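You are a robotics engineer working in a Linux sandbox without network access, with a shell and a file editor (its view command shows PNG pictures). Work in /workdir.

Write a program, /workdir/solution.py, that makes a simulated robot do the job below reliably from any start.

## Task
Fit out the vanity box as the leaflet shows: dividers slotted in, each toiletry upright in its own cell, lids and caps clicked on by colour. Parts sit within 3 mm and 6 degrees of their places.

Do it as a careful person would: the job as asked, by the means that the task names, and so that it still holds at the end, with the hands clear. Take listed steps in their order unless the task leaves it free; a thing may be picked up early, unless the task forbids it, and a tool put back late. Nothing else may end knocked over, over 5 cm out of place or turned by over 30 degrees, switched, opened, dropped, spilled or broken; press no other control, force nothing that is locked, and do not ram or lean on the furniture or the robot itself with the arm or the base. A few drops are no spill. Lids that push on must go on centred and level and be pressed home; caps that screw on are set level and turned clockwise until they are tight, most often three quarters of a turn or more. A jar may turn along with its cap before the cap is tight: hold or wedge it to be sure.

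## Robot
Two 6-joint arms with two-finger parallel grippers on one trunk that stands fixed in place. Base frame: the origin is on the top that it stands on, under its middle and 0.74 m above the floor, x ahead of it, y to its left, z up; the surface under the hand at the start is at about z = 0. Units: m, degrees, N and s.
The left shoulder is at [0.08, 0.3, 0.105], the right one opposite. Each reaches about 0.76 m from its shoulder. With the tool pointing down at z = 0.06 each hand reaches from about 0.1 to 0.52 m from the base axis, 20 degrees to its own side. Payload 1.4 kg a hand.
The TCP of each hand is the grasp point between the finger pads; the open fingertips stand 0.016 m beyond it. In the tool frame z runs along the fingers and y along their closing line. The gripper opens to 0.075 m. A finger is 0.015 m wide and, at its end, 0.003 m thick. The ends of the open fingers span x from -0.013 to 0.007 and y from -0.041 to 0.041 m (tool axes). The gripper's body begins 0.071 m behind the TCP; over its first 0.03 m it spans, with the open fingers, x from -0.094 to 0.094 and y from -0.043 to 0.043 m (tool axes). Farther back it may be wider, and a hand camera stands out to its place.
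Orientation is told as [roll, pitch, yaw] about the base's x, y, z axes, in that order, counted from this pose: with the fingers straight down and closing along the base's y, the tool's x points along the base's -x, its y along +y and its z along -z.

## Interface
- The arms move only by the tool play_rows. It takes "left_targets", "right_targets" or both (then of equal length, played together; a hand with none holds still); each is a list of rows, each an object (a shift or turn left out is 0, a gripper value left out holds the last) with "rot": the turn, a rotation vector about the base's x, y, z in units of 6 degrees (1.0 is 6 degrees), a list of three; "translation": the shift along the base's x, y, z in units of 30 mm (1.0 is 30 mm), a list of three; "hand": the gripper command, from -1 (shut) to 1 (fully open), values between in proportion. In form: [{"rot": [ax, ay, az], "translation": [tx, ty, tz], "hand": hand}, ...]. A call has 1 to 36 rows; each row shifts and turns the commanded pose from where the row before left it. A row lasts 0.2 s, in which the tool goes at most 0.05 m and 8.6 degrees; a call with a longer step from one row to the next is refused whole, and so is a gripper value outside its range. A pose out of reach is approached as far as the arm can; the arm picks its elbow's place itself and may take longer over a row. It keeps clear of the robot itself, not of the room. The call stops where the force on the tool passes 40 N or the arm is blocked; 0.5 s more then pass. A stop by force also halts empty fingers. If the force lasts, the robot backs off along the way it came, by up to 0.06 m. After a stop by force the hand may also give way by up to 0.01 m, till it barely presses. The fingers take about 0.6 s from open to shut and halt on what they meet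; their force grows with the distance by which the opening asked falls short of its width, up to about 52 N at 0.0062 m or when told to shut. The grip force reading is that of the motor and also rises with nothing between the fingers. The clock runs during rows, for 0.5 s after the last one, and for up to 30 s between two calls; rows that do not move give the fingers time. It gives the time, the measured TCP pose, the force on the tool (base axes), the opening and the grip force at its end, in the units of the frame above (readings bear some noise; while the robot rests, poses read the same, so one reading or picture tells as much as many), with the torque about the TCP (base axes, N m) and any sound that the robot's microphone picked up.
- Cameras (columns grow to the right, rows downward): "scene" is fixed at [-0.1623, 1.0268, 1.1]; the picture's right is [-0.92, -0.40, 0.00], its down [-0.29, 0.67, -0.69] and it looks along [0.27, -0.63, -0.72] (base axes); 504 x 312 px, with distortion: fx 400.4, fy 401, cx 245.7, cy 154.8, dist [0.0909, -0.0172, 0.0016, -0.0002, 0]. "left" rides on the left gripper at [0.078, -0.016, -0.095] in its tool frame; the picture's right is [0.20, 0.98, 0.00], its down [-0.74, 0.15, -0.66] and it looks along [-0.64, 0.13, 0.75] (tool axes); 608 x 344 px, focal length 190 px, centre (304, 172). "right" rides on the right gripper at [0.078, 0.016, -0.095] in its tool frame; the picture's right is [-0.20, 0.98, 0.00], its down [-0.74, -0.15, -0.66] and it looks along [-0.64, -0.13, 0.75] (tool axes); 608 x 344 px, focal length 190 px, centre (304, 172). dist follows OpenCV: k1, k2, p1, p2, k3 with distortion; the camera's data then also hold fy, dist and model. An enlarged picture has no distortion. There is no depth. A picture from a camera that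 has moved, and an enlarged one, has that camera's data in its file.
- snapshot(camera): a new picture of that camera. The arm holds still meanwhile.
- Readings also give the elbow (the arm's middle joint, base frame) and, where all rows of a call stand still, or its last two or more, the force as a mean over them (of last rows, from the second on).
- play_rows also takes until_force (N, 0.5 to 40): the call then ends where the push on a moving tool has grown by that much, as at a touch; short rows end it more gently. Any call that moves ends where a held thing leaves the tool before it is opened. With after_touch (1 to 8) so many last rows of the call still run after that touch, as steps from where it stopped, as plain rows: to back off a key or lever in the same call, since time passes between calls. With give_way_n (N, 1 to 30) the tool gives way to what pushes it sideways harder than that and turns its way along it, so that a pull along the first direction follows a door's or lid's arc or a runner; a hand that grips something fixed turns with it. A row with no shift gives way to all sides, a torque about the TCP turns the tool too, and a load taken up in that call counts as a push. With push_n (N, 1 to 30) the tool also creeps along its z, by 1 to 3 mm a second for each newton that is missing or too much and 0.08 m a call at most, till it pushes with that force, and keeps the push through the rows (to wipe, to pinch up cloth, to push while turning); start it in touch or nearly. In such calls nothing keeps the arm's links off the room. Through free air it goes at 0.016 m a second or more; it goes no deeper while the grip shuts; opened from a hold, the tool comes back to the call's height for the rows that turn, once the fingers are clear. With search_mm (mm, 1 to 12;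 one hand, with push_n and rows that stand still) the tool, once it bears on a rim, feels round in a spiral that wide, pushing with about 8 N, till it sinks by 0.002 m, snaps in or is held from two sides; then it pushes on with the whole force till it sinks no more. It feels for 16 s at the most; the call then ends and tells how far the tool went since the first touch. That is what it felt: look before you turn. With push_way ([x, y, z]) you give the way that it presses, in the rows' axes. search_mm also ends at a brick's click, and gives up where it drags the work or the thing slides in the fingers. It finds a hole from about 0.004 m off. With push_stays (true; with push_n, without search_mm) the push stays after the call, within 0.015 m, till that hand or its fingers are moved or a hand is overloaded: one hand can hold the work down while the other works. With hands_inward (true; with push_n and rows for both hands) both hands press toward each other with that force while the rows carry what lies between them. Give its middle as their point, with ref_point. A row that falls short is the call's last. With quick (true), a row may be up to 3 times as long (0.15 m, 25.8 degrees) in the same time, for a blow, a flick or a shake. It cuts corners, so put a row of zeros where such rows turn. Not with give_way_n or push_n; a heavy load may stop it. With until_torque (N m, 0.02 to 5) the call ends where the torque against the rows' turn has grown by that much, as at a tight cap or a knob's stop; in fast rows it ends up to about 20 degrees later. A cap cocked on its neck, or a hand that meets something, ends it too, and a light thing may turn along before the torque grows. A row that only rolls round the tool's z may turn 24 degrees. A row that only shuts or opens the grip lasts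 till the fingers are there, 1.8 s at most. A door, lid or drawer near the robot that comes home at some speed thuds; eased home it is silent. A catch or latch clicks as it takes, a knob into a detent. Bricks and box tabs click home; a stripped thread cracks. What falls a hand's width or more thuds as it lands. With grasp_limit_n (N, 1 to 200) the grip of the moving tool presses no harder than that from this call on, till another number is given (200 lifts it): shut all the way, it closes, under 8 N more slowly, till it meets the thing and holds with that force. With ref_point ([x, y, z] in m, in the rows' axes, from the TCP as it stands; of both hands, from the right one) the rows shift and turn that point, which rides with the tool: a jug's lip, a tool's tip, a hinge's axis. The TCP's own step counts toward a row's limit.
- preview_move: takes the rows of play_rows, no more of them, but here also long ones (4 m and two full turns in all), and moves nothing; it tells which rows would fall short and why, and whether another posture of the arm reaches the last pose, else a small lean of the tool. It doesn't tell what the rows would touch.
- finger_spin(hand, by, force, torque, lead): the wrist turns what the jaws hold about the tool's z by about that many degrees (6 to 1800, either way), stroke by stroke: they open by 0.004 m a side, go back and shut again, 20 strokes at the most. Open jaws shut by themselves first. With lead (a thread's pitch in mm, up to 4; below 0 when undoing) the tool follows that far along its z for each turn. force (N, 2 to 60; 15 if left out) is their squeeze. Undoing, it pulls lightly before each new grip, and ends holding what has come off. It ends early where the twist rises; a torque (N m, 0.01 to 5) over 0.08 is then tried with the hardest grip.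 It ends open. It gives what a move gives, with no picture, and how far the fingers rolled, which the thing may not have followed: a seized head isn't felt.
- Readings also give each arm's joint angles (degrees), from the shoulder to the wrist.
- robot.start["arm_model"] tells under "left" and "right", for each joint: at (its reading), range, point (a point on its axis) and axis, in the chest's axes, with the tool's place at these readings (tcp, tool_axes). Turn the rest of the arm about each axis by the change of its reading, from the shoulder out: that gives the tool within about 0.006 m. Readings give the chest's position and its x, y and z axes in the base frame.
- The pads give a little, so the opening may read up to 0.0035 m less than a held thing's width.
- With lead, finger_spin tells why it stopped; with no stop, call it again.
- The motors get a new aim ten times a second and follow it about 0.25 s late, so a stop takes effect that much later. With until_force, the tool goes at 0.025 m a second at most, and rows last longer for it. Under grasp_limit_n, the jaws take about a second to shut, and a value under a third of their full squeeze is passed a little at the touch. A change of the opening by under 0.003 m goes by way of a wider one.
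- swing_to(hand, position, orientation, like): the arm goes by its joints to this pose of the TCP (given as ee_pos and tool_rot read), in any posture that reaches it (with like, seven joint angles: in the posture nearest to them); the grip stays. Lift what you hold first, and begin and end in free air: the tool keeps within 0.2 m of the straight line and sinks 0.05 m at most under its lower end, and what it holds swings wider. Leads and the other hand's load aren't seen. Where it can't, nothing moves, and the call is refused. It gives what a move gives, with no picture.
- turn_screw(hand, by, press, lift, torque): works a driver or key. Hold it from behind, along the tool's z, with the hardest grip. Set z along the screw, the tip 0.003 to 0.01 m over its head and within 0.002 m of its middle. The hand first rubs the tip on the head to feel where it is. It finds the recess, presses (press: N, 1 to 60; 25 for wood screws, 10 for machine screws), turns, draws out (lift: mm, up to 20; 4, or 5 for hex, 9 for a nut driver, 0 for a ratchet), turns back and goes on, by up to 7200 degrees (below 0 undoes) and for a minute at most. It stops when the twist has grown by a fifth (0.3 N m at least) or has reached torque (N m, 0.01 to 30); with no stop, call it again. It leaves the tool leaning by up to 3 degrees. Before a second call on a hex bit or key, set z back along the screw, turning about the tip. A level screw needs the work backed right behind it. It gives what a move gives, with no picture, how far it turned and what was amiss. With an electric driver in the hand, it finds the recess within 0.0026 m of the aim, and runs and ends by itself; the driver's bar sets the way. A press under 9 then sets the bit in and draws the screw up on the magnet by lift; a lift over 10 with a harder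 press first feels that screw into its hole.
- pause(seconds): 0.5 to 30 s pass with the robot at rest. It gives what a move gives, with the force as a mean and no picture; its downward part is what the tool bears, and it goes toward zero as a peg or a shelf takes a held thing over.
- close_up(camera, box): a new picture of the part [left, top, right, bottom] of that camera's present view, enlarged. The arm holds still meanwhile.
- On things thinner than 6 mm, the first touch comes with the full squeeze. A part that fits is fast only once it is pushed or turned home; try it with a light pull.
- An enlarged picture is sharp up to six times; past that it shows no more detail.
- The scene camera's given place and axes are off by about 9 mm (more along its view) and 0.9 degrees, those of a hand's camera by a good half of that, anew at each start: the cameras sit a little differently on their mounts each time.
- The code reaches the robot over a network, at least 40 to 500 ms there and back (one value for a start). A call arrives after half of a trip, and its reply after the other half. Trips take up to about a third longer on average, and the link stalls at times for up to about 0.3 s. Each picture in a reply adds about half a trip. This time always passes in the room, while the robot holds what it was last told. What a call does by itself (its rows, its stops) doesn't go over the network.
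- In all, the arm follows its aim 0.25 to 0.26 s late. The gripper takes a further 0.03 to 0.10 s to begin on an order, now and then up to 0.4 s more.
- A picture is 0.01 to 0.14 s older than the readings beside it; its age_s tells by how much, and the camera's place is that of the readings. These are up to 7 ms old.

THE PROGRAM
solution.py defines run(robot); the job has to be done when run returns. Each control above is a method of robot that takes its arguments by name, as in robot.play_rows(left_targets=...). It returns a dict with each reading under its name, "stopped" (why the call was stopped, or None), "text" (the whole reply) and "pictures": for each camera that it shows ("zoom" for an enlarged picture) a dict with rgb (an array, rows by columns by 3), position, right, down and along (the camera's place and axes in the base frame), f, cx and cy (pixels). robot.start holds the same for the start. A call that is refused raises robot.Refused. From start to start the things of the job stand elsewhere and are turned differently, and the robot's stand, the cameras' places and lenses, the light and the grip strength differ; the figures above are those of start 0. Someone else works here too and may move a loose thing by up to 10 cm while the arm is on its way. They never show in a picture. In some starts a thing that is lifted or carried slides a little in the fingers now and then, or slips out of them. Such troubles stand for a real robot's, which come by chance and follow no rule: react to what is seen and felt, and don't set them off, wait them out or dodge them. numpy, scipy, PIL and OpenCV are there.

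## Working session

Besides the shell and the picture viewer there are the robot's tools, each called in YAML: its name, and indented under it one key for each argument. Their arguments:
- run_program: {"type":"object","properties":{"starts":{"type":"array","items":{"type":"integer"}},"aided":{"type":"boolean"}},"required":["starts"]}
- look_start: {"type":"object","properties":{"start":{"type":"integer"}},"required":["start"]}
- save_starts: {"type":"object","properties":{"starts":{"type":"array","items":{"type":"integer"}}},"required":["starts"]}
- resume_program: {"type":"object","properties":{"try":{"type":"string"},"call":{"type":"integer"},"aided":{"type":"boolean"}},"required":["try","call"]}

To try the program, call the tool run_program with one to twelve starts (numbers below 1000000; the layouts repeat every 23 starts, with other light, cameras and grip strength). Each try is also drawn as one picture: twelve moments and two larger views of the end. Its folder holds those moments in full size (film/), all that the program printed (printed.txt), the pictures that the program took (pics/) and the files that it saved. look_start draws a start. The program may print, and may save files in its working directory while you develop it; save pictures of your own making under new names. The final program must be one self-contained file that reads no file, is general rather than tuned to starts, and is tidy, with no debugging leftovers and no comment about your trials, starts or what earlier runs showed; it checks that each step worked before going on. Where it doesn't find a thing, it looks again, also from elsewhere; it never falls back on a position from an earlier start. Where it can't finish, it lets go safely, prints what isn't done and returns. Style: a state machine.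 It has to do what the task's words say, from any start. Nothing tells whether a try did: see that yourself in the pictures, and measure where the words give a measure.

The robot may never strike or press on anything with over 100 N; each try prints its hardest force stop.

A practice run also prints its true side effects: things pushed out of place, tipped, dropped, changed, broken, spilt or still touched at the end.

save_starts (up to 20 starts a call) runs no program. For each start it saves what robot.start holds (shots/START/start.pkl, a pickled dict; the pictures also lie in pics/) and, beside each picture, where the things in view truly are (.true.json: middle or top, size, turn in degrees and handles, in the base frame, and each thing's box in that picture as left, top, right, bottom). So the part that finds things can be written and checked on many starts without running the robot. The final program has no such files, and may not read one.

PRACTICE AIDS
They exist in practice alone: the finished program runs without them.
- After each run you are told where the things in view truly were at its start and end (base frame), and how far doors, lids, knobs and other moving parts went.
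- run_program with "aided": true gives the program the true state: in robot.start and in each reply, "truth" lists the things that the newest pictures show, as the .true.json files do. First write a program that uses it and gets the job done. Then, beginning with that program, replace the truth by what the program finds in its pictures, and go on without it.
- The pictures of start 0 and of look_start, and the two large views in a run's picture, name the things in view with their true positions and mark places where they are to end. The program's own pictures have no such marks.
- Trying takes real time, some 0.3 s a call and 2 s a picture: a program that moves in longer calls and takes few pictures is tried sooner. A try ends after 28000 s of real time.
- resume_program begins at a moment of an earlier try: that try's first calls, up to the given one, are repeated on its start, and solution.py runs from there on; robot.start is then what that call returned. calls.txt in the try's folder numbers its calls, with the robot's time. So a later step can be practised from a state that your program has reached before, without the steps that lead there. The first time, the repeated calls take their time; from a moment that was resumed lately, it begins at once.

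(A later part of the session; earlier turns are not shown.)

View /workdir/dev/a.png

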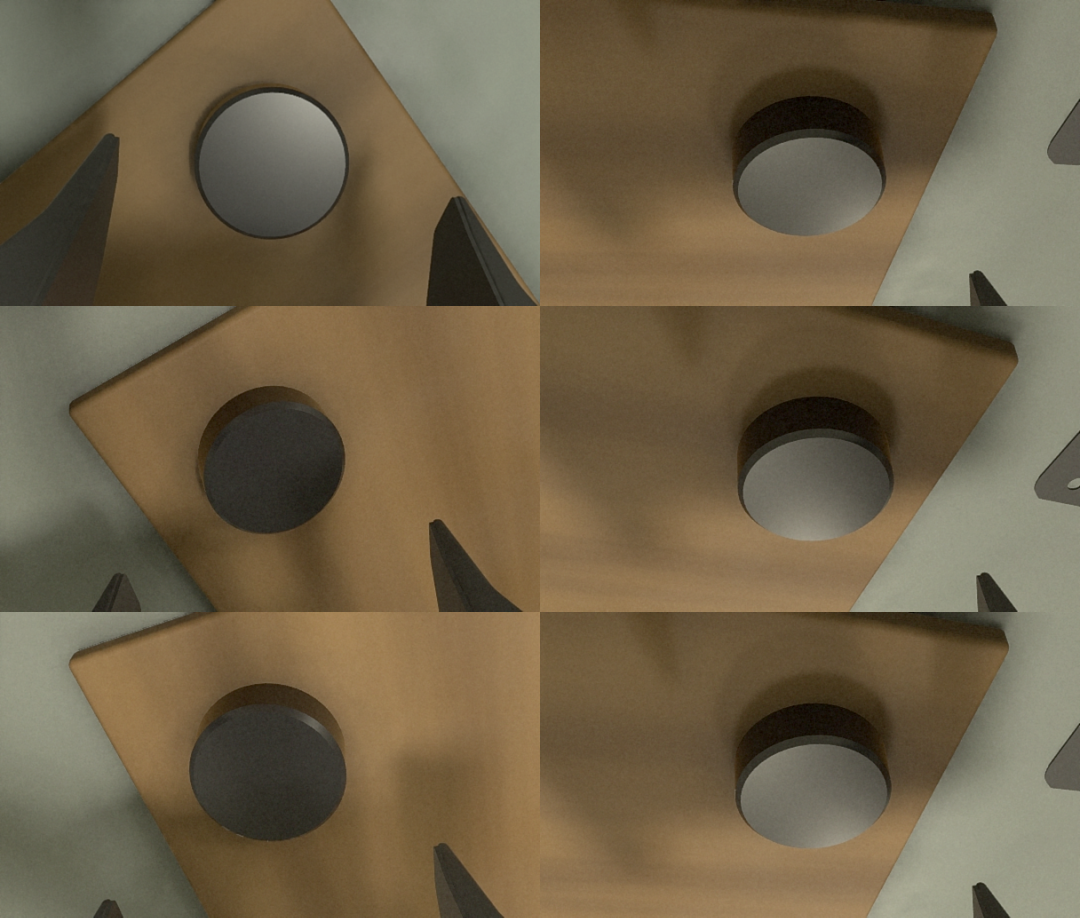

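```bash
cd /workdir; awk '/face clay/ && /lid/ {f=1} f' runs/044_start92/say.txt | cut -c1-260 | head -90; cat src/e_view.py
```

```text
[89] found face clay lid [0.85 0.83 0.63 0.6  0.58]
[89] found balm lid [1.39 1.36 1.05 0.6 ]
[89] found hair oil cap [0.81 0.76 0.7  0.6 ]
[89] found rose water cap [1.31 1.28 1.26 1.06 0.6 ]
[89] survey []
[89] == orient t=170
[89] == choose t=170
[89] == approach t=170
[89] long divider left final [4.4 1.2 1.2] lean 8 [-2.  0. 32.]
      drift r [ 2.  -0.4 -1.  -0.3  0.1 -0.3]  z-1.0 q3 111
      drift l [ 0.2  0.8 -0.2 -0.1 -0.1 -0.1]  z-1.0 q3 122
[94] recognise ['0.90/885/0.08/t0']
[94] off plan [-1.  -1.9  2.1  0.5 -0.  -0.2]
[94] == grasp t=210
      drift l [ 0.1  0.1  0.1  0.1 -0.1 -0.2]  z-1.0 q3 131
[98] grasp miss [-0.7  0.  -0.4 -0.4  0.3 -0.1] opening 23
[99] width -0.8
      drift l [-0.3  0.3 -1.5 -0.1 -0.  -0.1] long divider z1.0 q3 128
[101] == carry t=217
      drift l [-1.6  0.6 -0.2  0.   0.3 -0.1] long divider z-1.0 q3 104
[103] == slot_in t=224
      drift r [-0.3  0.2  1.7  0.1 -0.3 -0.2]  z-1.0 q3 129
[107] register 0.80/3520 [ 1.5  0.2 -0.6 -0.   0.   0.1]
[108] register 0.83/2167 [-3.   2.1  3.5 -0.6 -0.2 -0.1]
[108] held ['0.94/1589'] [-1.6  0.   0.   0.4 -0.5  0. ]
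      drift l [-1.1  0.2  0.4 -0.2  0.2  0.2] long divider z-1.0 q3 107
[113] line up 41 [ 0.5 -0.1 -0.6  0.4 -0.2 -0.1]
[114] register 0.79/3463 [-0.4 -0.  -0.6  0.  -0.  -0. ]
[115] register 0.84/2125 [-0.9  0.1  2.7 -0.1 -0.   0.1]
[115] held ['0.95/1673'] [-0.1 -0.  -0.5 -0.1  0.1 -0. ]
[121] line up 38 [ 0.3 -0.2  0.2  0.2 -0.8 -0. ]
[122] line up 34 [-0.3 -0.2 -0.5  0.6 -0.1 -0.1]
      drift l [-0.2  0.6 -0.9  0.2 -0.1  0.2] long divider z-1.0 q3 111
[124] register 0.84/2369 [-1.  -0.1  2.8 -0.1 -0.   0. ]
[124] held ['0.86/855'] [ 0.5 -0.3  0.   0.  -0.2  0.3]
[124] lowered 24 [25.  23.7] [ 0.2  0.2 24.5  0.3 -0.2  0.1]
      drift l [-0.2  0.9  0.1  0.4  0.   0.2] long divider z-1.0 q3 113
[127] register 0.82/2368 [-0.8 -0.   2.8 -0.1 -0.   0. ]
[127] held ['0.88/838'] [-0.3 -0.   0.2 -0.1  0.  -0.2]
[127] lowered 12 [12.8 12.6] [ 0.2  0.8 13.   0.2  0.1 -0.1]
      drift l [-0.6  0.9  1.8  0.3  0.   0.1] long divider z-1.0 q3 115
[131] register 0.81/2333 [-0.6  0.3  2.8 -0.1  0.   0.1]
[131] held ['0.90/555'] [-0.1 -0.1 -0.6  0.2  0.3 -0.1]
[131] lowered -2 [-0.7 -0.6] [-0.2  0.4 -0.9  0.1 -0.1 -0.1]
[131] == release t=251
      drift l [-1.3  1.4 -1.2  0.2 -0.1  0.1]  z1.0 q3 109
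[135] == check t=256
[137] register 0.83/3284 [-0.2 -0.2  0.2 -0.  -0.  -0.1]
[139] register 0.84/2406 [-0.7  0.7  2.4 -0.1 -0.1  0.1]
[140] inspect ['0.89/1771']
[140] check True [-0.4  0.1 -0.6 -0.1 -0.  -0.1] TRUE [ 0.5 -0.5 -0. ]
[140] == choose t=257
[140] == approach t=257
[140] long divider left final [4.5 1.3 1.2] lean 8 [-2.  0. 32.]
      drift r [ 0.7 -0.7 -0.  -0.2  0.1 -0. ]  z-1.0 q3 112
      drift l [-1.9 -1.  -1.3  0.3  0.3 -0.3]  z-1.0 q3 117
[146] recognise ['0.92/738/0.09/t1']
[146] off plan [-1.4 -1.8  1.6  0.7 -0.  -0.1]
[146] == grasp t=273
      drift l [-0.7  0.3 -0.7  0.1  0.3 -0.3]  z-1.0 q3 125
[150] grasp miss [-0.  -0.1 -0.5 -0.4  0.   0.4] opening 23
[151] width -0.8
      drift l [-0.6 -0.6 -1.7 -0.1  0.3 -0.3] long divider z1.0 q3 123
[153] == carry t=280
      drift l [ 0.1 -0.7  0.  -0.2  0.2 -0.2] long divider z-1.0 q3 111
[155] == slot_in t=287
      drift r [ 1.2  0.7 -0.7 -0.  -0.1 -0. ]  z-1.0 q3 108
[158] register 0.87/3528 [ 0.6  0.5  0.1 -0.  -0.   0.3]
[159] register 0.82/3020 [-0.6 -1.6 -0.2  0.1  0.1 -0.1]
[159] held ['0.93/1616'] [-0.8  0.  -1.2  0.3  0.4 -0.1]
      drift l [-0.4  0.  -1.5 -0.1  0.2 -0. ] long divider z-1.0 q3 116
[165] line up 41 [-0.1  0.1 -0.8  0.4 -0.3  0.1]
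[166] register 0.87/3461 [-0.2 -0.2  0.2 -0.1  0.  -0. ]
[167] register 0.83/2611 [-0.3 -1.7 -0.9  0.3  0.  -0.1]
[167] held ['0.92/1510'] [ 0.5  0.   0.3  0.  -0.   0. ]
[173] line up 38 [ 0.   0.  -0.6  0.7 -0.6 -0.1]
[177] line up 34 [-0.2  0.3 -2.   1.3  0.2  0.1]
      drift l [-1.5  1.8  0.1  0.7  0.1  0.1] long divider z-1.0 q3 118
[180] register 0.83/2705 [-0.5 -2.  -1.   0.3 -0.  -0.2]
[180] held ['0.95/778'] [-0.2  0.1  0.  -0.2 -0.1  0.2]
[180] lowered 24 [27.6 26. ] [ 0.1 -0.2 26.8  0.4 -0.4  0. ]
      drift l [-1.5  1.6 -0.2  0.6  0.2  0.1] long divider z-1.0 q3 121
[183] register 0.83/2598 [-0.3 -1.7 -0.9  0.2  0.  -0.1]
[183] held ['0.92/715'] [ 0.  -0.1  0.1  0.  -0.2  0.1]
[183] lowered 12 [11.9 11.4] [ 0.2  0.5 11.8 -0.   0.1 -0. ]
      drift l [-1.3  1.8  1.6  0.6  0.1  0. ] long divider z-1.0 q3 123
[187] register 0.83/2809 [-0.2 -1.6 -0.7  0.2  0.1 -0.1]
[187] held ['0.77/518'] [-0.2 -0.1  0.1  0.   0.   0. ]
[187] lowered -2 [-0.7 -1.2] [ 0.   1.1 -0.8  0.1  0.1 -0. ]
[187] == release t=313
# ---------------------------------------------------------------- pictures and the fitting of shapes to them

def project(X, f, centre):
    """The pixels of points in a camera's frame; far outside the picture for those behind it."""
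    return np.where(X[..., 2:] > 5 * MM, f * X[..., :2] / np.maximum(X[..., 2:], MM) + centre, -1e4)


class View:
    """A picture with its camera's pose T (x right, y down, z along the sight).

    riders are the things that move with the camera, in its frame; robot is the rest of the robot as it stood.
    """

    def __init__(self, rgb, f, centre, T, white):
        self.rgb, self.f, self.centre, self.T = rgb, f, np.asarray(centre, float), T
        self.size = np.array(rgb.shape[1::-1])
        self.soft = cv2.GaussianBlur(np.float32(rgb), (0, 0), 0.7)
        self.riders, self.robot = [], []
        self.balance(white)

    def balance(self, white):
        self.white, self.likes, self.half = np.asarray(white, np.float32), {}, None

    @property
    def hiders(self):
        return [thing.at(self.T @ thing.T) for thing in self.riders] + self.robot

    @property
    def eye(self):
        return self.T[:3, 3]

    def local(self, points):
        return (points - self.eye) @ self.T[:3, :3]

    def project(self, points):
        return project(self.local(points), self.f, self.centre)

    def inside(self, uv, border=0):
        return ((uv >= border) & (uv <= self.size - 1 - border)).all(-1)

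    def rays(self, uv):
        xy = (np.asarray(uv, float) - self.centre) / self.f
        return unit(np.concatenate([xy, np.ones_like(xy[..., :1])], -1)) @ self.T[:3, :3].T

    def on_level(self, uv, z):
        """Where the sight through pixels meets the height z."""
        rays = self.rays(uv)
        return self.eye + rays * (z - self.eye[2]) / np.minimum(rays[..., 2:], -0.02)

    @cached_property
    def palette(self):
        """The picture's colours, and for each pixel which of them it has."""
        shifts = np.array([16, 8, 0])
        codes, index = np.unique(np.rint(self.soft).astype(int) @ (1 << shifts), return_inverse=True)
        return np.float32(codes[:, None] >> shifts & 255), np.int32(index).reshape(self.soft.shape[:2])

    def like(self, paint, at=...):
        """How well the pixels at (rows, columns) suit a paint."""
        colours, index = self.palette
        if paint not in self.likes:
            self.likes[paint] = likeness(tones(colours, self.white), paint)
        return self.likes[paint][index[at]]

    def coarser(self, halvings):
        """The same view with fewer pixels."""
        if not halvings:
            return self
        if self.half is None:
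            w, h = self.size // 2
            rgb = cv2.resize(np.float32(self.rgb[:2 * h, :2 * w]), (w, h), interpolation=cv2.INTER_AREA)
            self.half = View(rgb, self.f / 2, (self.centre - 0.5) / 2, self.T, self.white)
        self.half.T = self.T
        return self.half.coarser(halvings - 1)


def sample(image, uv):
    uv = np.asarray(uv, np.float32)
    grid = uv.reshape(len(uv), -1, 2)
    out = cv2.remap(image, grid, None, cv2.INTER_LINEAR, borderMode=cv2.BORDER_REPLICATE)
    return out.reshape(uv.shape[:-1] + image.shape[2:])


def expected_edges(view, thing, world, most=260):
    """Points on the thing's visible edges: place, pixel, direction across, paints on either side; and the edges' length."""
    lines = apply(thing.T, thing.shape.lines(apply(inv(thing.T), view.eye)))
    pieces = np.ceil(norm(lines[:, 1] - lines[:, 0]) / (8 * MM) + 1e-9).astype(int)
    line = np.repeat(np.arange(len(lines)), pieces)
    step = ((lines[:, 1] - lines[:, 0]) / pieces[:, None])[line]
    starts = lines[line, 0] + step * (np.arange(len(line)) - np.repeat(np.cumsum(pieces) - pieces, pieces))[:, None]
    a, b = view.project(starts), view.project(starts + step)
    lengths = np.where(view.inside(a, -20) & view.inside(b, -20), norm(b - a), 0)
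    ends = np.cumsum(lengths)
    gap = max(2.5, ends[-1] / (4 * most))
    marks = np.arange(gap / 2, ends[-1], gap)
    k = np.searchsorted(ends, marks)
    points = starts[k] + step[k] * (1 - (ends[k] - marks) / lengths[k])[:, None]
    uv, across = view.project(points), unit(b - a)[k, ::-1] * [1, -1]
    keep = view.inside(uv, 3)
    if keep.any():
        keep[keep] = cast(world, view.eye, view.rays(uv[keep]))[1] > norm(points[keep] - view.eye) - 1.5 * MM
    points, uv, across = points[keep], uv[keep], across[keep]
    if not len(points):
        return points, uv, across, np.zeros((0, 2), int), 0.0
    beside = uv[:, None] + across[:, None] * np.array([-2.2, -0.6, 0.6, 2.2])[:, None]
    which, depth, normal, paint = (x.reshape((len(uv), 4) + x.shape[1:])
                                   for x in cast(world, view.eye, view.rays(beside.reshape(-1, 2))))
    depth = np.minimum(depth, 9)
    own = (which[:, 1:3] == world.index(thing)).any(1)
    edge = ((paint[:, 1] != paint[:, 2]) | (np.sum(normal[:, 1] * normal[:, 2], 1) < 0.8)
            | (np.abs(depth[:, 1] - depth[:, 2]) > 0.08 * depth[:, 1]))
    clean = (paint[:, 0] == paint[:, 1]) & (paint[:, 2] == paint[:, 3])
    labels = (paint[:, 1:3] == PAINT["label"]).any(1) & (which[:, 1] == which[:, 2])
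    keep = np.flatnonzero(own & edge & clean & ~labels)
    length, keep = gap * len(keep), keep[np.linspace(0, len(keep) - 1, min(most, len(keep))).astype(int)]
    return points[keep], uv[keep], across[keep], paint[keep][:, 1:3], length


def seen_edges(view, uv, across, paints, reach):
    """Up to three edges in the picture across each expected one: their offsets in pixels and their merits."""
    t = np.arange(-reach - 3, reach + 3.1, 0.5)
    path = uv[:, None] + across[:, None] * t[:, None]
    along = (across[:, ::-1] * [1, -1])[:, None]
    colour = sum(sample(view.soft, path + k * along) for k in (-1.2, 0, 1.2)) / (3 * view.white)
    change = norm(colour[:, 2:] - colour[:, :-2])[:, 3:-3]
    level = colour.mean(2)[:, 4:-4]
    sides = np.ones((2, 2) + change.shape)
    tone = tones(colour, np.ones(3))
    for side in (0, 1):
        for paint in np.unique(paints[:, side]):
            rows = paints[:, side] == paint
            like = likeness(tone[rows], PAINT_NAMES[paint], dulled=True)
            sides[side, 0, rows], sides[side, 1, rows] = like[:, :-8], like[:, 8:]
    suits = (0.14 + 0.92 * sides[0, 0]) * (0.14 + 0.92 * sides[1, 1])
    vague = np.array([PAINTS[name] is None for name in PAINT_NAMES])[paints]
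    suits *= np.where(vague[:, 1:] & ~vague[:, :1], 1 - 0.75 * sides[0, 1], 1)
    suits *= np.where(vague[:, :1] & ~vague[:, 1:], 1 - 0.75 * sides[1, 0], 1)
    contrast = (change / (0.035 + 0.06 * level)) ** 2
    merit = (suits * contrast / (1 + contrast))[:, 1:-1]
    before, here, after = change[:, :-2], change[:, 1:-1], change[:, 2:]
    merit = np.where((here > before) & (here >= after) & view.inside(path[:, 5:-5], 1), merit, 0)
    offset = t[5:-5] + 0.25 * np.clip((before - after) / np.minimum(before - 2 * here + after, -1e-9), -1, 1)
    best = np.argsort(-merit, 1)[:, :3]
    return np.take_along_axis(offset, best, 1), np.take_along_axis(merit, best, 1)


def firmness(shift, turn, frame=np.eye(4)):
    """The information matrix of a pose known to so many mm and degrees (one number, or one for each axis of a frame)."""
    axes = np.kron(np.eye(2), frame[:3, :3])
    return axes @ np.diag(np.r_[np.ones(3) * shift * MM, np.ones(3) * turn * DEG] ** -2.0) @ axes.T


def stages_for(view, thing, error):
    """The stages of a fit that begins up to so many mm off."""
    pixels = error * MM * view.f / norm(thing.centre - view.eye)
    halvings = int(np.clip(np.ceil(np.log2(pixels / 6)), 0, 3))
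    return [(halvings, 7)] + [(h, 5) for h in range(halvings, -1, -1)] + [(0, 2.5)]


SCATTER = np.random.default_rng(0).normal(size=(20, 60))


class Fit:
    """Moves cameras and things until the things' edges lie on those in the pictures.

    free maps a view or a thing to the firmness of its present pose; marks are things that stay put.
    Each stage tells how often the pictures are halved and how many pixels away an edge is sought.
    For each thing, length then tells how many pixels of edge should show, and share how much of that does.
    """

    def __init__(self, views, world, free, marks=(), stages=((1, 7), (0, 5), (0, 2.5))):
        self.views, self.world, self.movers = views, world, list(free)
        self.things = [m for m in self.movers if m not in views] + list(marks)
        self.guess = [m.T for m in self.movers]
        self.prior = block_diag(*free.values())
        self.gained, self.share, self.length = 0 * self.prior, {}, {}
        for halvings, reach in stages:
            self.step(halvings, reach)

    def slopes(self, view, focal, thing, points, across):
        """How the movers' twists shift the points across their edges, in pixels."""
        X = view.local(points)
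        push = focal / X[:, 2:] * np.c_[across, -np.sum(across * X[:, :2], 1) / X[:, 2]] @ view.T[:3, :3].T
        J = np.zeros((len(points), len(self.prior)))
        for i, mover in enumerate(self.movers):
            if mover is view or mover is thing:
                J[:, 6 * i:6 * i + 6] = (1 if mover is thing else -1) * np.c_[push, np.cross(points - mover.T[:3, 3], push)]
        return J

    def step(self, halvings, reach):
        found = []
        self.share, self.length = dict.fromkeys(self.things, 0.0), dict.fromkeys(self.things, 0.0)
        for view in self.views:
            coarse, world = view.coarser(halvings), view.hiders + self.world
            for i, thing in enumerate(self.things):
                points, uv, across, paints, length = expected_edges(coarse, thing, world)
                self.length[thing] += length
                if len(uv):
                    blur = np.hypot(0.5, 0.15 * MM * coarse.f / norm(points - view.eye))
                    worth = min(1, 40 / len(uv)) / blur ** 2
                    found.append((self.slopes(view, coarse.f, thing, points, across), np.full(len(uv), i), worth)
                                 + seen_edges(coarse, uv, across, paints, reach))
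        if not found:
            return
        J, owner, worth, offset, merit = (np.concatenate(x) for x in zip(*found))
        strayed = np.concatenate([twist_to(guess, m.T) for guess, m in zip(self.guess, self.movers)])

        def improved(moves, widths):
            for width in widths:
                weight = merit * np.exp(-0.5 * ((offset - (moves @ J.T)[..., None]) / width) ** 2)
                total = weight.sum(2, keepdims=True) + 0.12
                weight *= worth[:, None] / total / max(1.0, width / 1.5) ** 2
                gained = J.T @ (J * weight.sum(2)[..., None])
                gain = np.log(total[..., 0]) @ worth * width ** 2 - 0.5 * np.sum((moves + strayed) @ self.prior * (moves + strayed), 1)
                moves = np.linalg.solve(gained + self.prior, ((weight * offset).sum(2) @ J - self.prior @ strayed)[..., None])[..., 0]
            return moves[gain.argmax()], gained[gain.argmax()]

        narrow = max(0.6, reach / 6)
        move, self.gained = improved(np.zeros((1, len(self.prior))), np.geomspace(reach * 0.7, narrow, 9))
        if reach > 3:
            scatter = np.linalg.cholesky(np.linalg.inv(J.T @ J / len(J) * len(move) / (0.4 * reach) ** 2 + self.prior))
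            starts = np.vstack([move, 0 * move, move + SCATTER[:, :len(move)] @ scatter.T])
            move, self.gained = improved(starts, narrow * np.array([1.8, 1.4, 1.2, 1, 1, 1]))
        for i, mover in enumerate(self.movers):
            mover.T = nudged(mover.T, move[6 * i:6 * i + 6])
        close = np.abs(offset - (J @ move)[:, None]) < 1.1
        matched = np.minimum((merit * close).max(1) / 0.3, 1)
        for i, thing in enumerate(self.things):
            if self.length[thing]:
                self.share[thing] = matched[owner == i].mean()

    def doubt(self, mover):
        """The covariance of a mover's twist."""
        i = 6 * self.movers.index(mover)
        return np.linalg.inv(self.gained + self.prior)[i:i + 6, i:i + 6]
```

```bash
cd /workdir; cat src/d_shapes.py; cat src/l_grasps.py
```

```text
# ---------------------------------------------------------------- the box and its parts (mm; origin in the middle of the foot)

FLOOR, RIM = 10.0, 46.0
COLUMN, ROW = 63.0, 57.0


def box_shape():
    inner, wall, pitch = (92, 83), (96, 87), (COLUMN, ROW)
    solids = [cuboid((-wall[0], wall[0]), (-wall[1], wall[1]), (0, FLOOR - 0.1), "wood"),
              cuboid((-inner[0], inner[0]), (-inner[1], inner[1]), (1, FLOOR), "felt")]
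    for s in (-1, 1):
        solids.append(cuboid((s * wall[0], s * 104), (-95, 95), (0, RIM), "wood"))
        solids.append(cuboid((-wall[0], wall[0]), (s * wall[1], s * 95), (0, RIM), "wood"))
        for axis, piece in itertools.product((0, 1), (0, 1, 2)):
            corners = []
            for z, slot in ((FLOOR - 0.1, 6), (RIM - 6.5, 6), (RIM, 9.6)):
                end, a, b = wall[1 - axis], (pitch[1 - axis] - slot) / 2, (pitch[1 - axis] + slot) / 2
                ranges = [(s * inner[axis], s * wall[axis]), ((-end, -b), (-a, a), (b, end))[piece]]
                corners.append(cuboid(ranges[axis], ranges[1 - axis], (z,), "wood")[0])
            solids.append((np.vstack(corners), "wood"))
    return Blocks(solids)


def divider_shape(length, pitch, notches_up):
    notched, whole = ((17, 34), (0, 17)) if notches_up else ((0, 17), (17, 34))
    end, a, b = length / 2, pitch / 2 - 3, pitch / 2 + 3
    return Blocks([cuboid((-end, end), (-2.5, 2.5), whole, "ply")]
                  + [cuboid(span, (-2.5, 2.5), notched, "ply") for span in ((-end, -b), (-a, a), (b, end))])


def turned_shape(*bands):
    """A Lathe from its outline, foot first, as (radius, height, paint from there on); both ends are bevelled."""
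    (foot, _, paint), (top, height, top_paint) = bands[0], bands[-1]
    return Lathe([(0, 0, paint), (foot - 1.5, 0, paint), (foot, 1.5, paint), *bands[1:-1],
                  (top, height - 1.3, bands[-2][2]), (top - 1.3, height, top_paint), (0, height, None)])


def bottle_shape(paint, height, collar, neck):
    shoulder, neck_foot = height - 24, height - 11
    return turned_shape((21.5, 0, paint), (21.5, 0.38 * shoulder, "label"), (21.5, 0.94 * shoulder, paint),
                        (21.5, shoulder, paint), (collar, neck_foot, paint), (neck, neck_foot, "white"),
                        (neck, height, "white"))


def pot_shape(paint, filling, radius):
    return Lathe([(0, 0, paint), (radius - 1.5, 0, paint), (radius, 1.5, paint), (radius, 12, "label"),
                  (radius, 43.5, paint), (radius, 46.5, paint), (radius - 3.6, 46.5, paint), (radius - 3.6, 53.7, paint),
                  (radius - 4.9, 55, paint), (radius - 6, 55, filling), (0, 55, None)])


def cover_shape(paint, radius, height, bore, depth):
    return Lathe([(0, depth, paint), (bore, depth, paint), (bore, 0, paint), (radius, 0, paint),
                  (radius, height - 1.5, paint), (radius - 1.5, height, paint), (0, height, None)])


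class Part(Thing):
    """A thing that goes into the box.

    kind is "divider", "round", "carton" or "cover"; home is its pose in the box's frame, or for a cover in that of
    its host; band is the range of heights (mm) at which the fingers can hold it. Where only the print tells its top from
    its foot, lettering holds points (columns, rows, 3) that are printed on while those opposite in height are blank.
    shunned lists the arms and poses of their hands with which handling it went wrong, missed_at the points at which
    it was thought to be but could not be taken.
    """

    def __init__(self, name, kind, shape, paint, home, band, host=None, lettering=None):
        super().__init__(name, shape, None, paint)
        self.kind, self.home, self.band, self.host = kind, home, band, host
        self.lettering, self.top_known = lettering, lettering is None
        self.round = isinstance(shape, Lathe)
        self.size = shape.bounds[1] - shape.bounds[0]
        self.weight = {"divider": 0.15, "cover": 0.05}.get(kind, 0.8)
        self.cover, self.placed, self.lost, self.attempts = None, False, False, 0
        self.shunned, self.missed_at = [], []
        if host:
            host.cover = self
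        rolls = (0, 90) if kind == "carton" else (0,)
        self.rests = [UPRIGHT] + [(tilt, play, roll) for roll in rolls for tilt, play in ((90, 0), (45, 35))]
        self.rests += [(180, 0, 0)] * (kind != "carton") + [(160, 15, 0)] * (kind == "cover")

    @property
    def leeway(self):
        """How far from its place it may be found and still be left there: the more work it has cost, the farther."""
        work = self.attempts + 2 * bool(self.cover and self.cover.placed)
        return (2.7 if self.kind == "divider" else min(1.4 + 0.25 * work, 2.7)) * MM

    def reversed(self, T):
        """The pose T with top and foot exchanged."""
        return T @ pose(2 * self.middle, spin(0, np.pi))

    def wear_cover(self):
        """Once its cover is on, the two are one solid."""
        seat = self.cover.home[2, 3] / MM
        top = [(r, seat + z, paint) for r, z, paint in self.cover.shape.profile[3:]]
        body = [node for node in self.shape.profile if node[1] < seat - 0.1]
        self.shape, self.cover.T = Lathe(body + top), None
        self.middle, self.reach, self.size = np.mean(self.shape.bounds, 0), self.shape.reach, np.ptp(self.shape.bounds, axis=0)
        if top[0][0] == body[-1][0]:
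            self.band = (self.band[0], top[-1][1])


def leaflet_parts():
    """The parts in the leaflet's order. The box's front is at its -y; columns and rows count from the middle cell."""
    def cell(column, row, yaw=0):
        return flat_pose(column * COLUMN * MM, row * ROW * MM, yaw * DEG, FLOOR * MM)

    def cover(name, host, shape, seat):
        return Part(name, "cover", shape, host.paint, pose(seat * MM * EZ), (0, shape.bounds[1][2] / MM), host)

    def lettering(columns, low, high):
        return np.array([[(x, y, z) for z in np.arange(low, high)] for x, y in columns]) * MM

    def carton(name, paint, height, column):
        stripes = [cuboid((-24.8, 24.8), (-21.55, 21.55), (z - 1.8, z + 1.8), "any") for z in (4, height - 4)]
        shape = Blocks([cuboid((-25, 25), (-21.5, 21.5), (0, height), paint)] + stripes)
        columns = itertools.product(np.r_[-20:-14, 15:21], (-21.5, 21.5))
        return Part(name, "carton", shape, paint, cell(column, 0), (10, height), None, lettering(columns, 0.64 * height - 6, 0.64 * height + 6))

    long, short = divider_shape(191, COLUMN, True), divider_shape(173, ROW, False)
    dividers = [Part("long divider", "divider", long, "ply", cell(0, s / 2), (14, 34)) for s in (1, -1)]
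    dividers += [Part("short divider", "divider", short, "ply", cell(s / 2, 0, 90), (14, 34)) for s in (-1, 1)]
    rose = Part("rose water bottle", "round", bottle_shape("pink", 84, 12, 8), "pink", cell(-1, 1), (15, 60))
    oil = Part("hair oil bottle", "round", bottle_shape("green", 94, 13, 9.5), "green", cell(0, 1), (15, 70))
    talc = Part("talc tin", "round", turned_shape((22.5, 0, "yellow"), (22.5, 86, "yellow"), (16.3, 94, "yellow"),
                                                  (14, 94, "steel"), (14, 102, "steel")), "yellow", cell(1, 1), (20, 86))
    caps = [cover("hair oil cap", oil, cover_shape("green", 13.3, 19, 10.5, 13), 83),
            cover("rose water cap", rose, cover_shape("pink", 11.8, 19, 9, 13), 73)]
    tub_shape = turned_shape((22, 0, "white"), (22, 69.5, "white"), (23, 69.5, "white"), (23, 79, "white"))
    tub = Part("cotton bud tub", "round", tub_shape, "white", cell(-1, 0), (15, 68), None,
               lettering(22 * spin(2, np.arange(0, 360, 5) * DEG)[:, :2, 0], 48, 67))
    cartons = [carton("sandal soap carton", "orange", 66, 0), carton("henna carton", "purple", 76, 1)]
    pots, lids = [], []
    for column, name, paint, filling, radius in ((-1, "cold cream", "blue", "snow", 23.5), (0, "balm", "red", "balm", 21.5),
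                                                 (1, "face clay", "black", "clay", 22.5)):
        pots.append(Part(name + " pot", "round", pot_shape(paint, filling, radius), paint, cell(column, -1), (12, 46.5)))
        pots[-1].cues = [paint, filling]
        lids.append(cover(name + " lid", pots[-1], cover_shape(paint, radius, 13, radius - 3, 9), 46.5))
    return dividers + [rose, oil, talc] + caps + [tub] + cartons + pots + lids


# ---------------------------------------------------------------- what else stands on the table (mm)

BOARD_TOP = 8.0
RACK_SLOTS = (-130, -80, -30, 20)


def board_shape(with_rails):
    rails = [cuboid((x + s * 3, x + s * 7), (-90, 90), (BOARD_TOP, 18), "any") for x in RACK_SLOTS for s in (-1, 1)]
    return Blocks([cuboid((-160, 160), (-135, 135), (0, BOARD_TOP), "board")] + rails * with_rails)


def leaflet_shape():
    """A sheet that leans back on a prop."""
    def prism(outline, half_width, paint):
        return np.array([(x, y, z) for x, z in outline for y in (-half_width, half_width)]) * MM, paint

    return Blocks([prism(((0, 7), (149, 264), (152, 262), (3, 5)), 210, "paper"),
                   prism(((2, 0), (150, 258), (200, 0)), 195, "any")])


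def slab(name, x, y, z):
    return Thing(name, Blocks([cuboid(x, y, z, "any")]), np.eye(4))


def post(x, y, radius, height):
    return Thing("stand", Lathe([(0, 0, "any"), (radius, 0, "any"), (radius, height, "any"), (0, height, None)]), flat_pose(x, y))


# ---------------------------------------------------------------- the robot's own shape (mm, in the tool's frame)

# A finger, level by level: z, its far and near edge in x, its inner and outer face in y from the pad.
FINGER_LEVELS = np.array([(16, -4.1, 7, 0, 2.6), (3, -15, 7.4, 0, 4.7), (-12, -27.2, 7.5, 0.6, 7.2),
                          (-35, -47.6, 8.4, 1.9, 15.8), (-50, -71.3, 6.3, 4.1, 24.4), (-61, -94, 5.6, 3, 26.2)])
FINGERS = {s: Blocks([(np.array([(x, s * y, z) for z, far, near, *ys in pair for x in (far, near) for y in ys]) * MM, "black")
                      for pair in zip(FINGER_LEVELS, FINGER_LEVELS[1:])]) for s in (-1, 1)}
SLIDES = {s: Blocks([cuboid((-44, 7), (s * 26, -s * 42), (-68, -59), "any")]) for s in (-1, 1)}
PALM = Blocks([cuboid((-85, 9), (-44, 44), (-83, -62), "any"), cuboid((-72, -14), (-30, 30), (-190, -83), "any")])
FINGERTIP = np.array([(x, 0, FINGER_LEVELS[0, 0]) for x in FINGER_LEVELS[0, 1:3]]) * MM
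WIDEST = 0.075


def hand_things(side, T, width):
    """The fingers, then the rest of the hand that its own camera sees."""
    jaws = {s: T @ pose(s * width / 2 * EY) for s in (-1, 1)}
    return ([Thing("finger", FINGERS[s], jaws[s]) for s in (-1, 1)]
            + [Thing("slide", SLIDES[SIDES[side]], jaws[SIDES[side]]), Thing("palm", PALM, T)])


@lru_cache(maxsize=None)
def hand_balls(side, width_mm):
    """Centres and radii of balls that cover the hand; on the fingers they are mere points."""
    balls = []
    for z in (16, 12, 8, 4, 0, -4, -8, -12, -17, -22, -28, -35, -42, -50, -56, -61, -68):
        far, near, inner, outer = (np.interp(-z, -FINGER_LEVELS[:, 0], FINGER_LEVELS[:, k]) for k in range(1, 5))
        section = [(x, outer) for x in np.linspace(far, near, int((near - far) / (6 - z / 8)) + 2)]
        section += [(x, inner) for x in np.linspace(far, near, 3)]
        balls += [(x, s * (width_mm / 2 + y), z, 0) for x, y in section for s in (-1, 1)]
    balls += [(-90, s * (width_mm / 2 + y), -61, 8) for y in (8, 21) for s in (-1, 1)]
    balls += [(x, y, -70, 14) for x in np.linspace(-76, -4, 5) for y in np.linspace(-32, 32, 5)]
    balls += [(-44, 0, z, 32) for z in (-105, -135, -165)]
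    balls += [(x, -SIDES[side] * 9, -116, 12) for x in (0, 20, 40, 60)] + [(86, -SIDES[side] * 18, -104, 20)]
    balls = np.array(balls) * MM
    return balls[:, :3], balls[:, 3]


# ---------------------------------------------------------------- grips, and routes from grip to grip

PAD = 11 * MM       # the middle of the contact lies this far beyond the TCP
PLAY = 2.5 * MM     # the least that each finger stands off a part before and after a grip
LEG_COST = 2.0
LEANS = (0, 8, 16, 25, 35, 45, 55, 70, 90, 110, 125, 135, 145, 160)


@lru_cache(maxsize=None)
def grips_of(part):
    """The ways to hold a part: the hand's poses in the part's frame, the widths, and what each way costs."""
    low, high = part.band
    heights = [h for h in high - np.array((2.5, 4, 5.5, 7, 10, 13) if part.kind == "cover" else (4, 8, 13, 20, 30)) if h > low + 3]
    sides, offsets = (0, 90) if part.kind == "carton" else (0,), (0, 14, 45, 58, 70) if part.kind == "divider" else (0,)
    line = np.arange(low, high)[:, None] * MM * EZ
    balls, radii = hand_balls("left", 0)
    grips = []
    for side, lean, x, h in itertools.product(sides, np.unique([LEANS, np.negative(LEANS)]), np.unique([offsets, np.negative(offsets)]), heights):
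        R = spin(2, side * DEG) @ spin(1, -lean * DEG) @ DOWN
        grip = pose(np.array([x, 0, h]) * MM - PAD * R[:, 2], R)
        across, _, along = apply(inv(grip), line + x * MM * EX).T / MM
        contact = np.sum((np.abs(along - 2) < 14) & (across < 7) & (across > -17 + 0.8 * along))
        tips = apply(grip, FINGERTIP)[:, 2].min()
        if part.kind == "cover" and abs(lean) < 60 and tips < 0.8 * MM:
            continue
        if contact >= 6 and (part.shape.distance(apply(grip, balls[radii > 0])) - radii[radii > 0]).min() > 5 * MM:
            grips.append((grip, np.abs(R[:, 1]) @ part.size, 14 / contact + abs(x) / 30 + (min(abs(lean), 60) / 40) ** 2))
    return tuple(map(np.array, zip(*grips)))


def turns_of(part):
    """The turns about its own axis that leave a part the same."""
    return pose(R=spin(2, np.arange(0, 360, 12 if part.round else 180) * DEG))


def way_out(hand):
    """Upward, but within the plane of the fingers."""
    return unit(EZ - hand[..., :3, 1] * hand[..., 2:3, 1])


def hand_gap(arm, hands, width, obstacles):
    """How far the hand stays from the obstacles at its poses and on the way out from them."""
    centres, radii = hand_balls(arm.side, round(width / MM))
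    return np.min([gaps(apply(shifted(hands, up * way_out(hands)), centres), radii, obstacles) for up in (0, 0.02, 0.045)], 0)


class Stop:
    """A pose of a part at which a hand may take it or leave it, and what that costs each arm with each grip."""

    def __init__(self, part, T, room, arms, grips):
        self.poses, lift = T @ turns_of(part), room.lift_for(part, T)
        self.costs = np.full((len(arms), len(grips[0]), len(self.poses)), np.inf)
        hands = self.poses @ grips[0][:, None]
        things = room.obstacles(part, part.host, *room.boards)
        loose = [thing for thing in things if thing in room.parts and thing.kind != "divider"]
        wanted = (hands[..., 2, 2] < -0.42) & (np.abs(hands[..., 2, 1]) < 0.45)
        for (a, arm), width in itertools.product(enumerate(arms), np.unique(grips[1])):
            g, t = np.nonzero(wanted & (grips[1] == width)[:, None])
            ends = shifted(hands[g, t], np.array([-3 * MM, lift])[:, None, None] * way_out(hands[g, t]))
            spare = arm.room(arm.posture_for(ends)).min(0)
            g, t, spare = (x[spare > 1.5 * DEG] for x in (g, t, spare))
            if len(g):
                postures, opening = arm.posture_for(hands[g, t]), width + 2 * PLAY
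                others = things + arms[1 - a].body(RESTS[-1], opening, 15 * MM)
                below, berth = clearance(arm, postures, room.boards, opening), own_clearance(arm, postures, opening + PLAY)
                links = gaps(apply(arm.base, link_balls(arm.side, postures))[:, 3:], LINK_RADII[3:] + 8 * MM, others)
                beside = np.minimum(hand_gap(arm, hands[g, t], opening, [thing for thing in others if thing not in loose]), links)
                apart = hand_gap(arm, hands[g, t], opening, loose)
                cost = (grips[2][g] + 4 * DEG / spare + 2 * np.maximum(0, 1 - postures[:, 2] / (70 * DEG))
                        + 4 * hands[g, t, 2, 1] ** 2 + 0.5 * (1 + hands[g, t, 2, 2]) + 8 * np.maximum(0, 1 - berth / (25 * MM)) ** 2
                        + 1.2 * MM / np.maximum(below, 1e-6) + 2.5 * MM / np.maximum(beside, 1e-6) + (4.5 * MM / np.maximum(apart, 1e-6)) ** 1.5)
                for off in (twist_to(hands[g, t], tried) for who, tried in part.shunned if who is arm):
                    cost += np.exp(-(norm(off[:, :3]) / 0.04) ** 2) * (1 + 3 * np.exp(-(norm(off[:, 3:]) / (30 * DEG)) ** 2))
                self.costs[a, g, t] = np.where((below > 0.9 * MM) & (np.minimum(beside, apart) > 0.8 * MM) & (berth > -5 * MM), cost, np.inf)
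        self.cost = self.costs.min(2)


class Leg:
    """One carry of a part: which arm, which grip, and the part's poses at both ends."""

    def __init__(self, arms, grips, start, end, final):
        a, g = np.unravel_index((start.cost + end.cost).argmin(), start.cost.shape)
        self.arm, self.final, self.grip, self.width = arms[a], final, grips[0][g], grips[1][g]
        self.start, self.end = (stop.poses[stop.costs[a, g].argmin()] for stop in (start, end))


def free_places(part, room, arms):
    """Roomy places on the table or a board: some within easy reach of each arm, some of both."""
    (x0, y0), (x1, y1) = room.table
    points = np.array([(x, y, 0.0) for x in np.arange(x0 + 0.05, x1 - 0.05, 0.015) for y in np.arange(y0 + 0.06, y1 - 0.06, 0.015)])
    space = np.min([thing.distance(points + 0.011 * EZ) for thing in room.obstacles(part, *room.boards)], 0)
    for board in room.boards:
        edge = np.max(np.abs(apply(inv(board.T), points)[:, :2]) - board.shape.bounds[1][:2], 1)
        points[edge < 0, 2] = BOARD_TOP * MM
        space = np.minimum(space, np.abs(edge) + 0.012)
    space = np.minimum(space, room.boards[0].distance(points + 0.011 * EZ))
    ease = np.array([-np.abs(norm(points - shoulder_axis(arm.side)) - 0.38) for arm in arms])
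    places = []
    for merit in (*ease, ease.min(0)):
        merit = np.where(space > 0.6 * part.reach + 0.016, np.minimum(space, 0.085) + 0.35 * merit, -np.inf)
        for _ in range(3):
            best = points[merit.argmax()]
            if merit.max() > -np.inf and all(norm(best - place) > 0.04 for place in places):
                places.append(best)
            merit[norm(points - best) < 0.09] = -np.inf
    return places


def plan_leg(part, room, arms, direct=True):
    """The first carry of the cheapest route to a part's place, with up to two stops on the table for a new grip.

    If an arm holds the part already, the route begins with that grip. There is no carry if there is no route.
    """
    def link(a, b):
        return (a.cost + b.cost).min() + LEG_COST

    def stop_on(place, R, above=0.0):
        return Stop(part, grounded(part, place[None], R[None], place[2:] + above)[0], room, arms, grips)

    grips, holder = grips_of(part), next((arm for arm in arms if arm.held), None)
    if holder:
        grips = [np.concatenate([each, [extra]]) for each, extra in zip(grips, (inv(holder.hold), holder.width + 2 * MM, 0))]
    start, end = (Stop(part, T, room, arms, grips) for T in (part.T, room.goal(part)))
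    if holder:
        start.cost = np.full_like(start.cost, np.inf)
        start.cost[arms.index(holder), -1] = 0
    routes, least = [(link(start, end) if direct else np.inf, end)], start.cost.min() + end.cost.min() + 2 * LEG_COST
    if routes[0][0] > least + 3 and part.kind != "divider":
        upright = [spin(2, yaw * DEG) for yaw in ((0,) if part.round else (0, 45, 90, 135))]
        lying = [spin(2, yaw * DEG) @ spin(0, np.pi / 2) for yaw in range(0, 360, 45)]
        topples = part.kind == "cover" and part.T[2, 2] < -0.5 and part.size[2] > 0.6 * part.size[0]
        places, stops, others = free_places(part, room, arms), [], room.obstacles(part, *room.boards)
        for rests in (upright, lying):
            for R, place in itertools.product(rests, places):
                corners = apply(grounded(part, place[None], R[None], place[2:]), part.shape.corners)
                if gaps(corners, np.zeros(corners.shape[1]), others)[0] > 8 * MM:
                    rest = stop_on(place, R)
                    stops.append((stop_on(place, R @ spin(0, 18 * DEG), MM) if topples and rests is lying else rest, rest))
            onward = [link(rest, end) for _, rest in stops]
            for (drop, rest), ahead in zip(stops, onward):
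                ahead = min(ahead, *(link(rest, again) + more for (again, _), more in zip(stops, onward)))
                routes.append((link(start, drop) + (min(ahead, 30) if holder else ahead), drop))
            if min(cost for cost, _ in routes) < least + 9:
                break
    cost, first = min(routes, key=lambda route: route[0])
    if cost == np.inf:
        return None
    leg = Leg(arms, grips, start, first, first is end)
    leg.note = cost, start.cost.min(), end.cost.min()  # dev
    return leg
```

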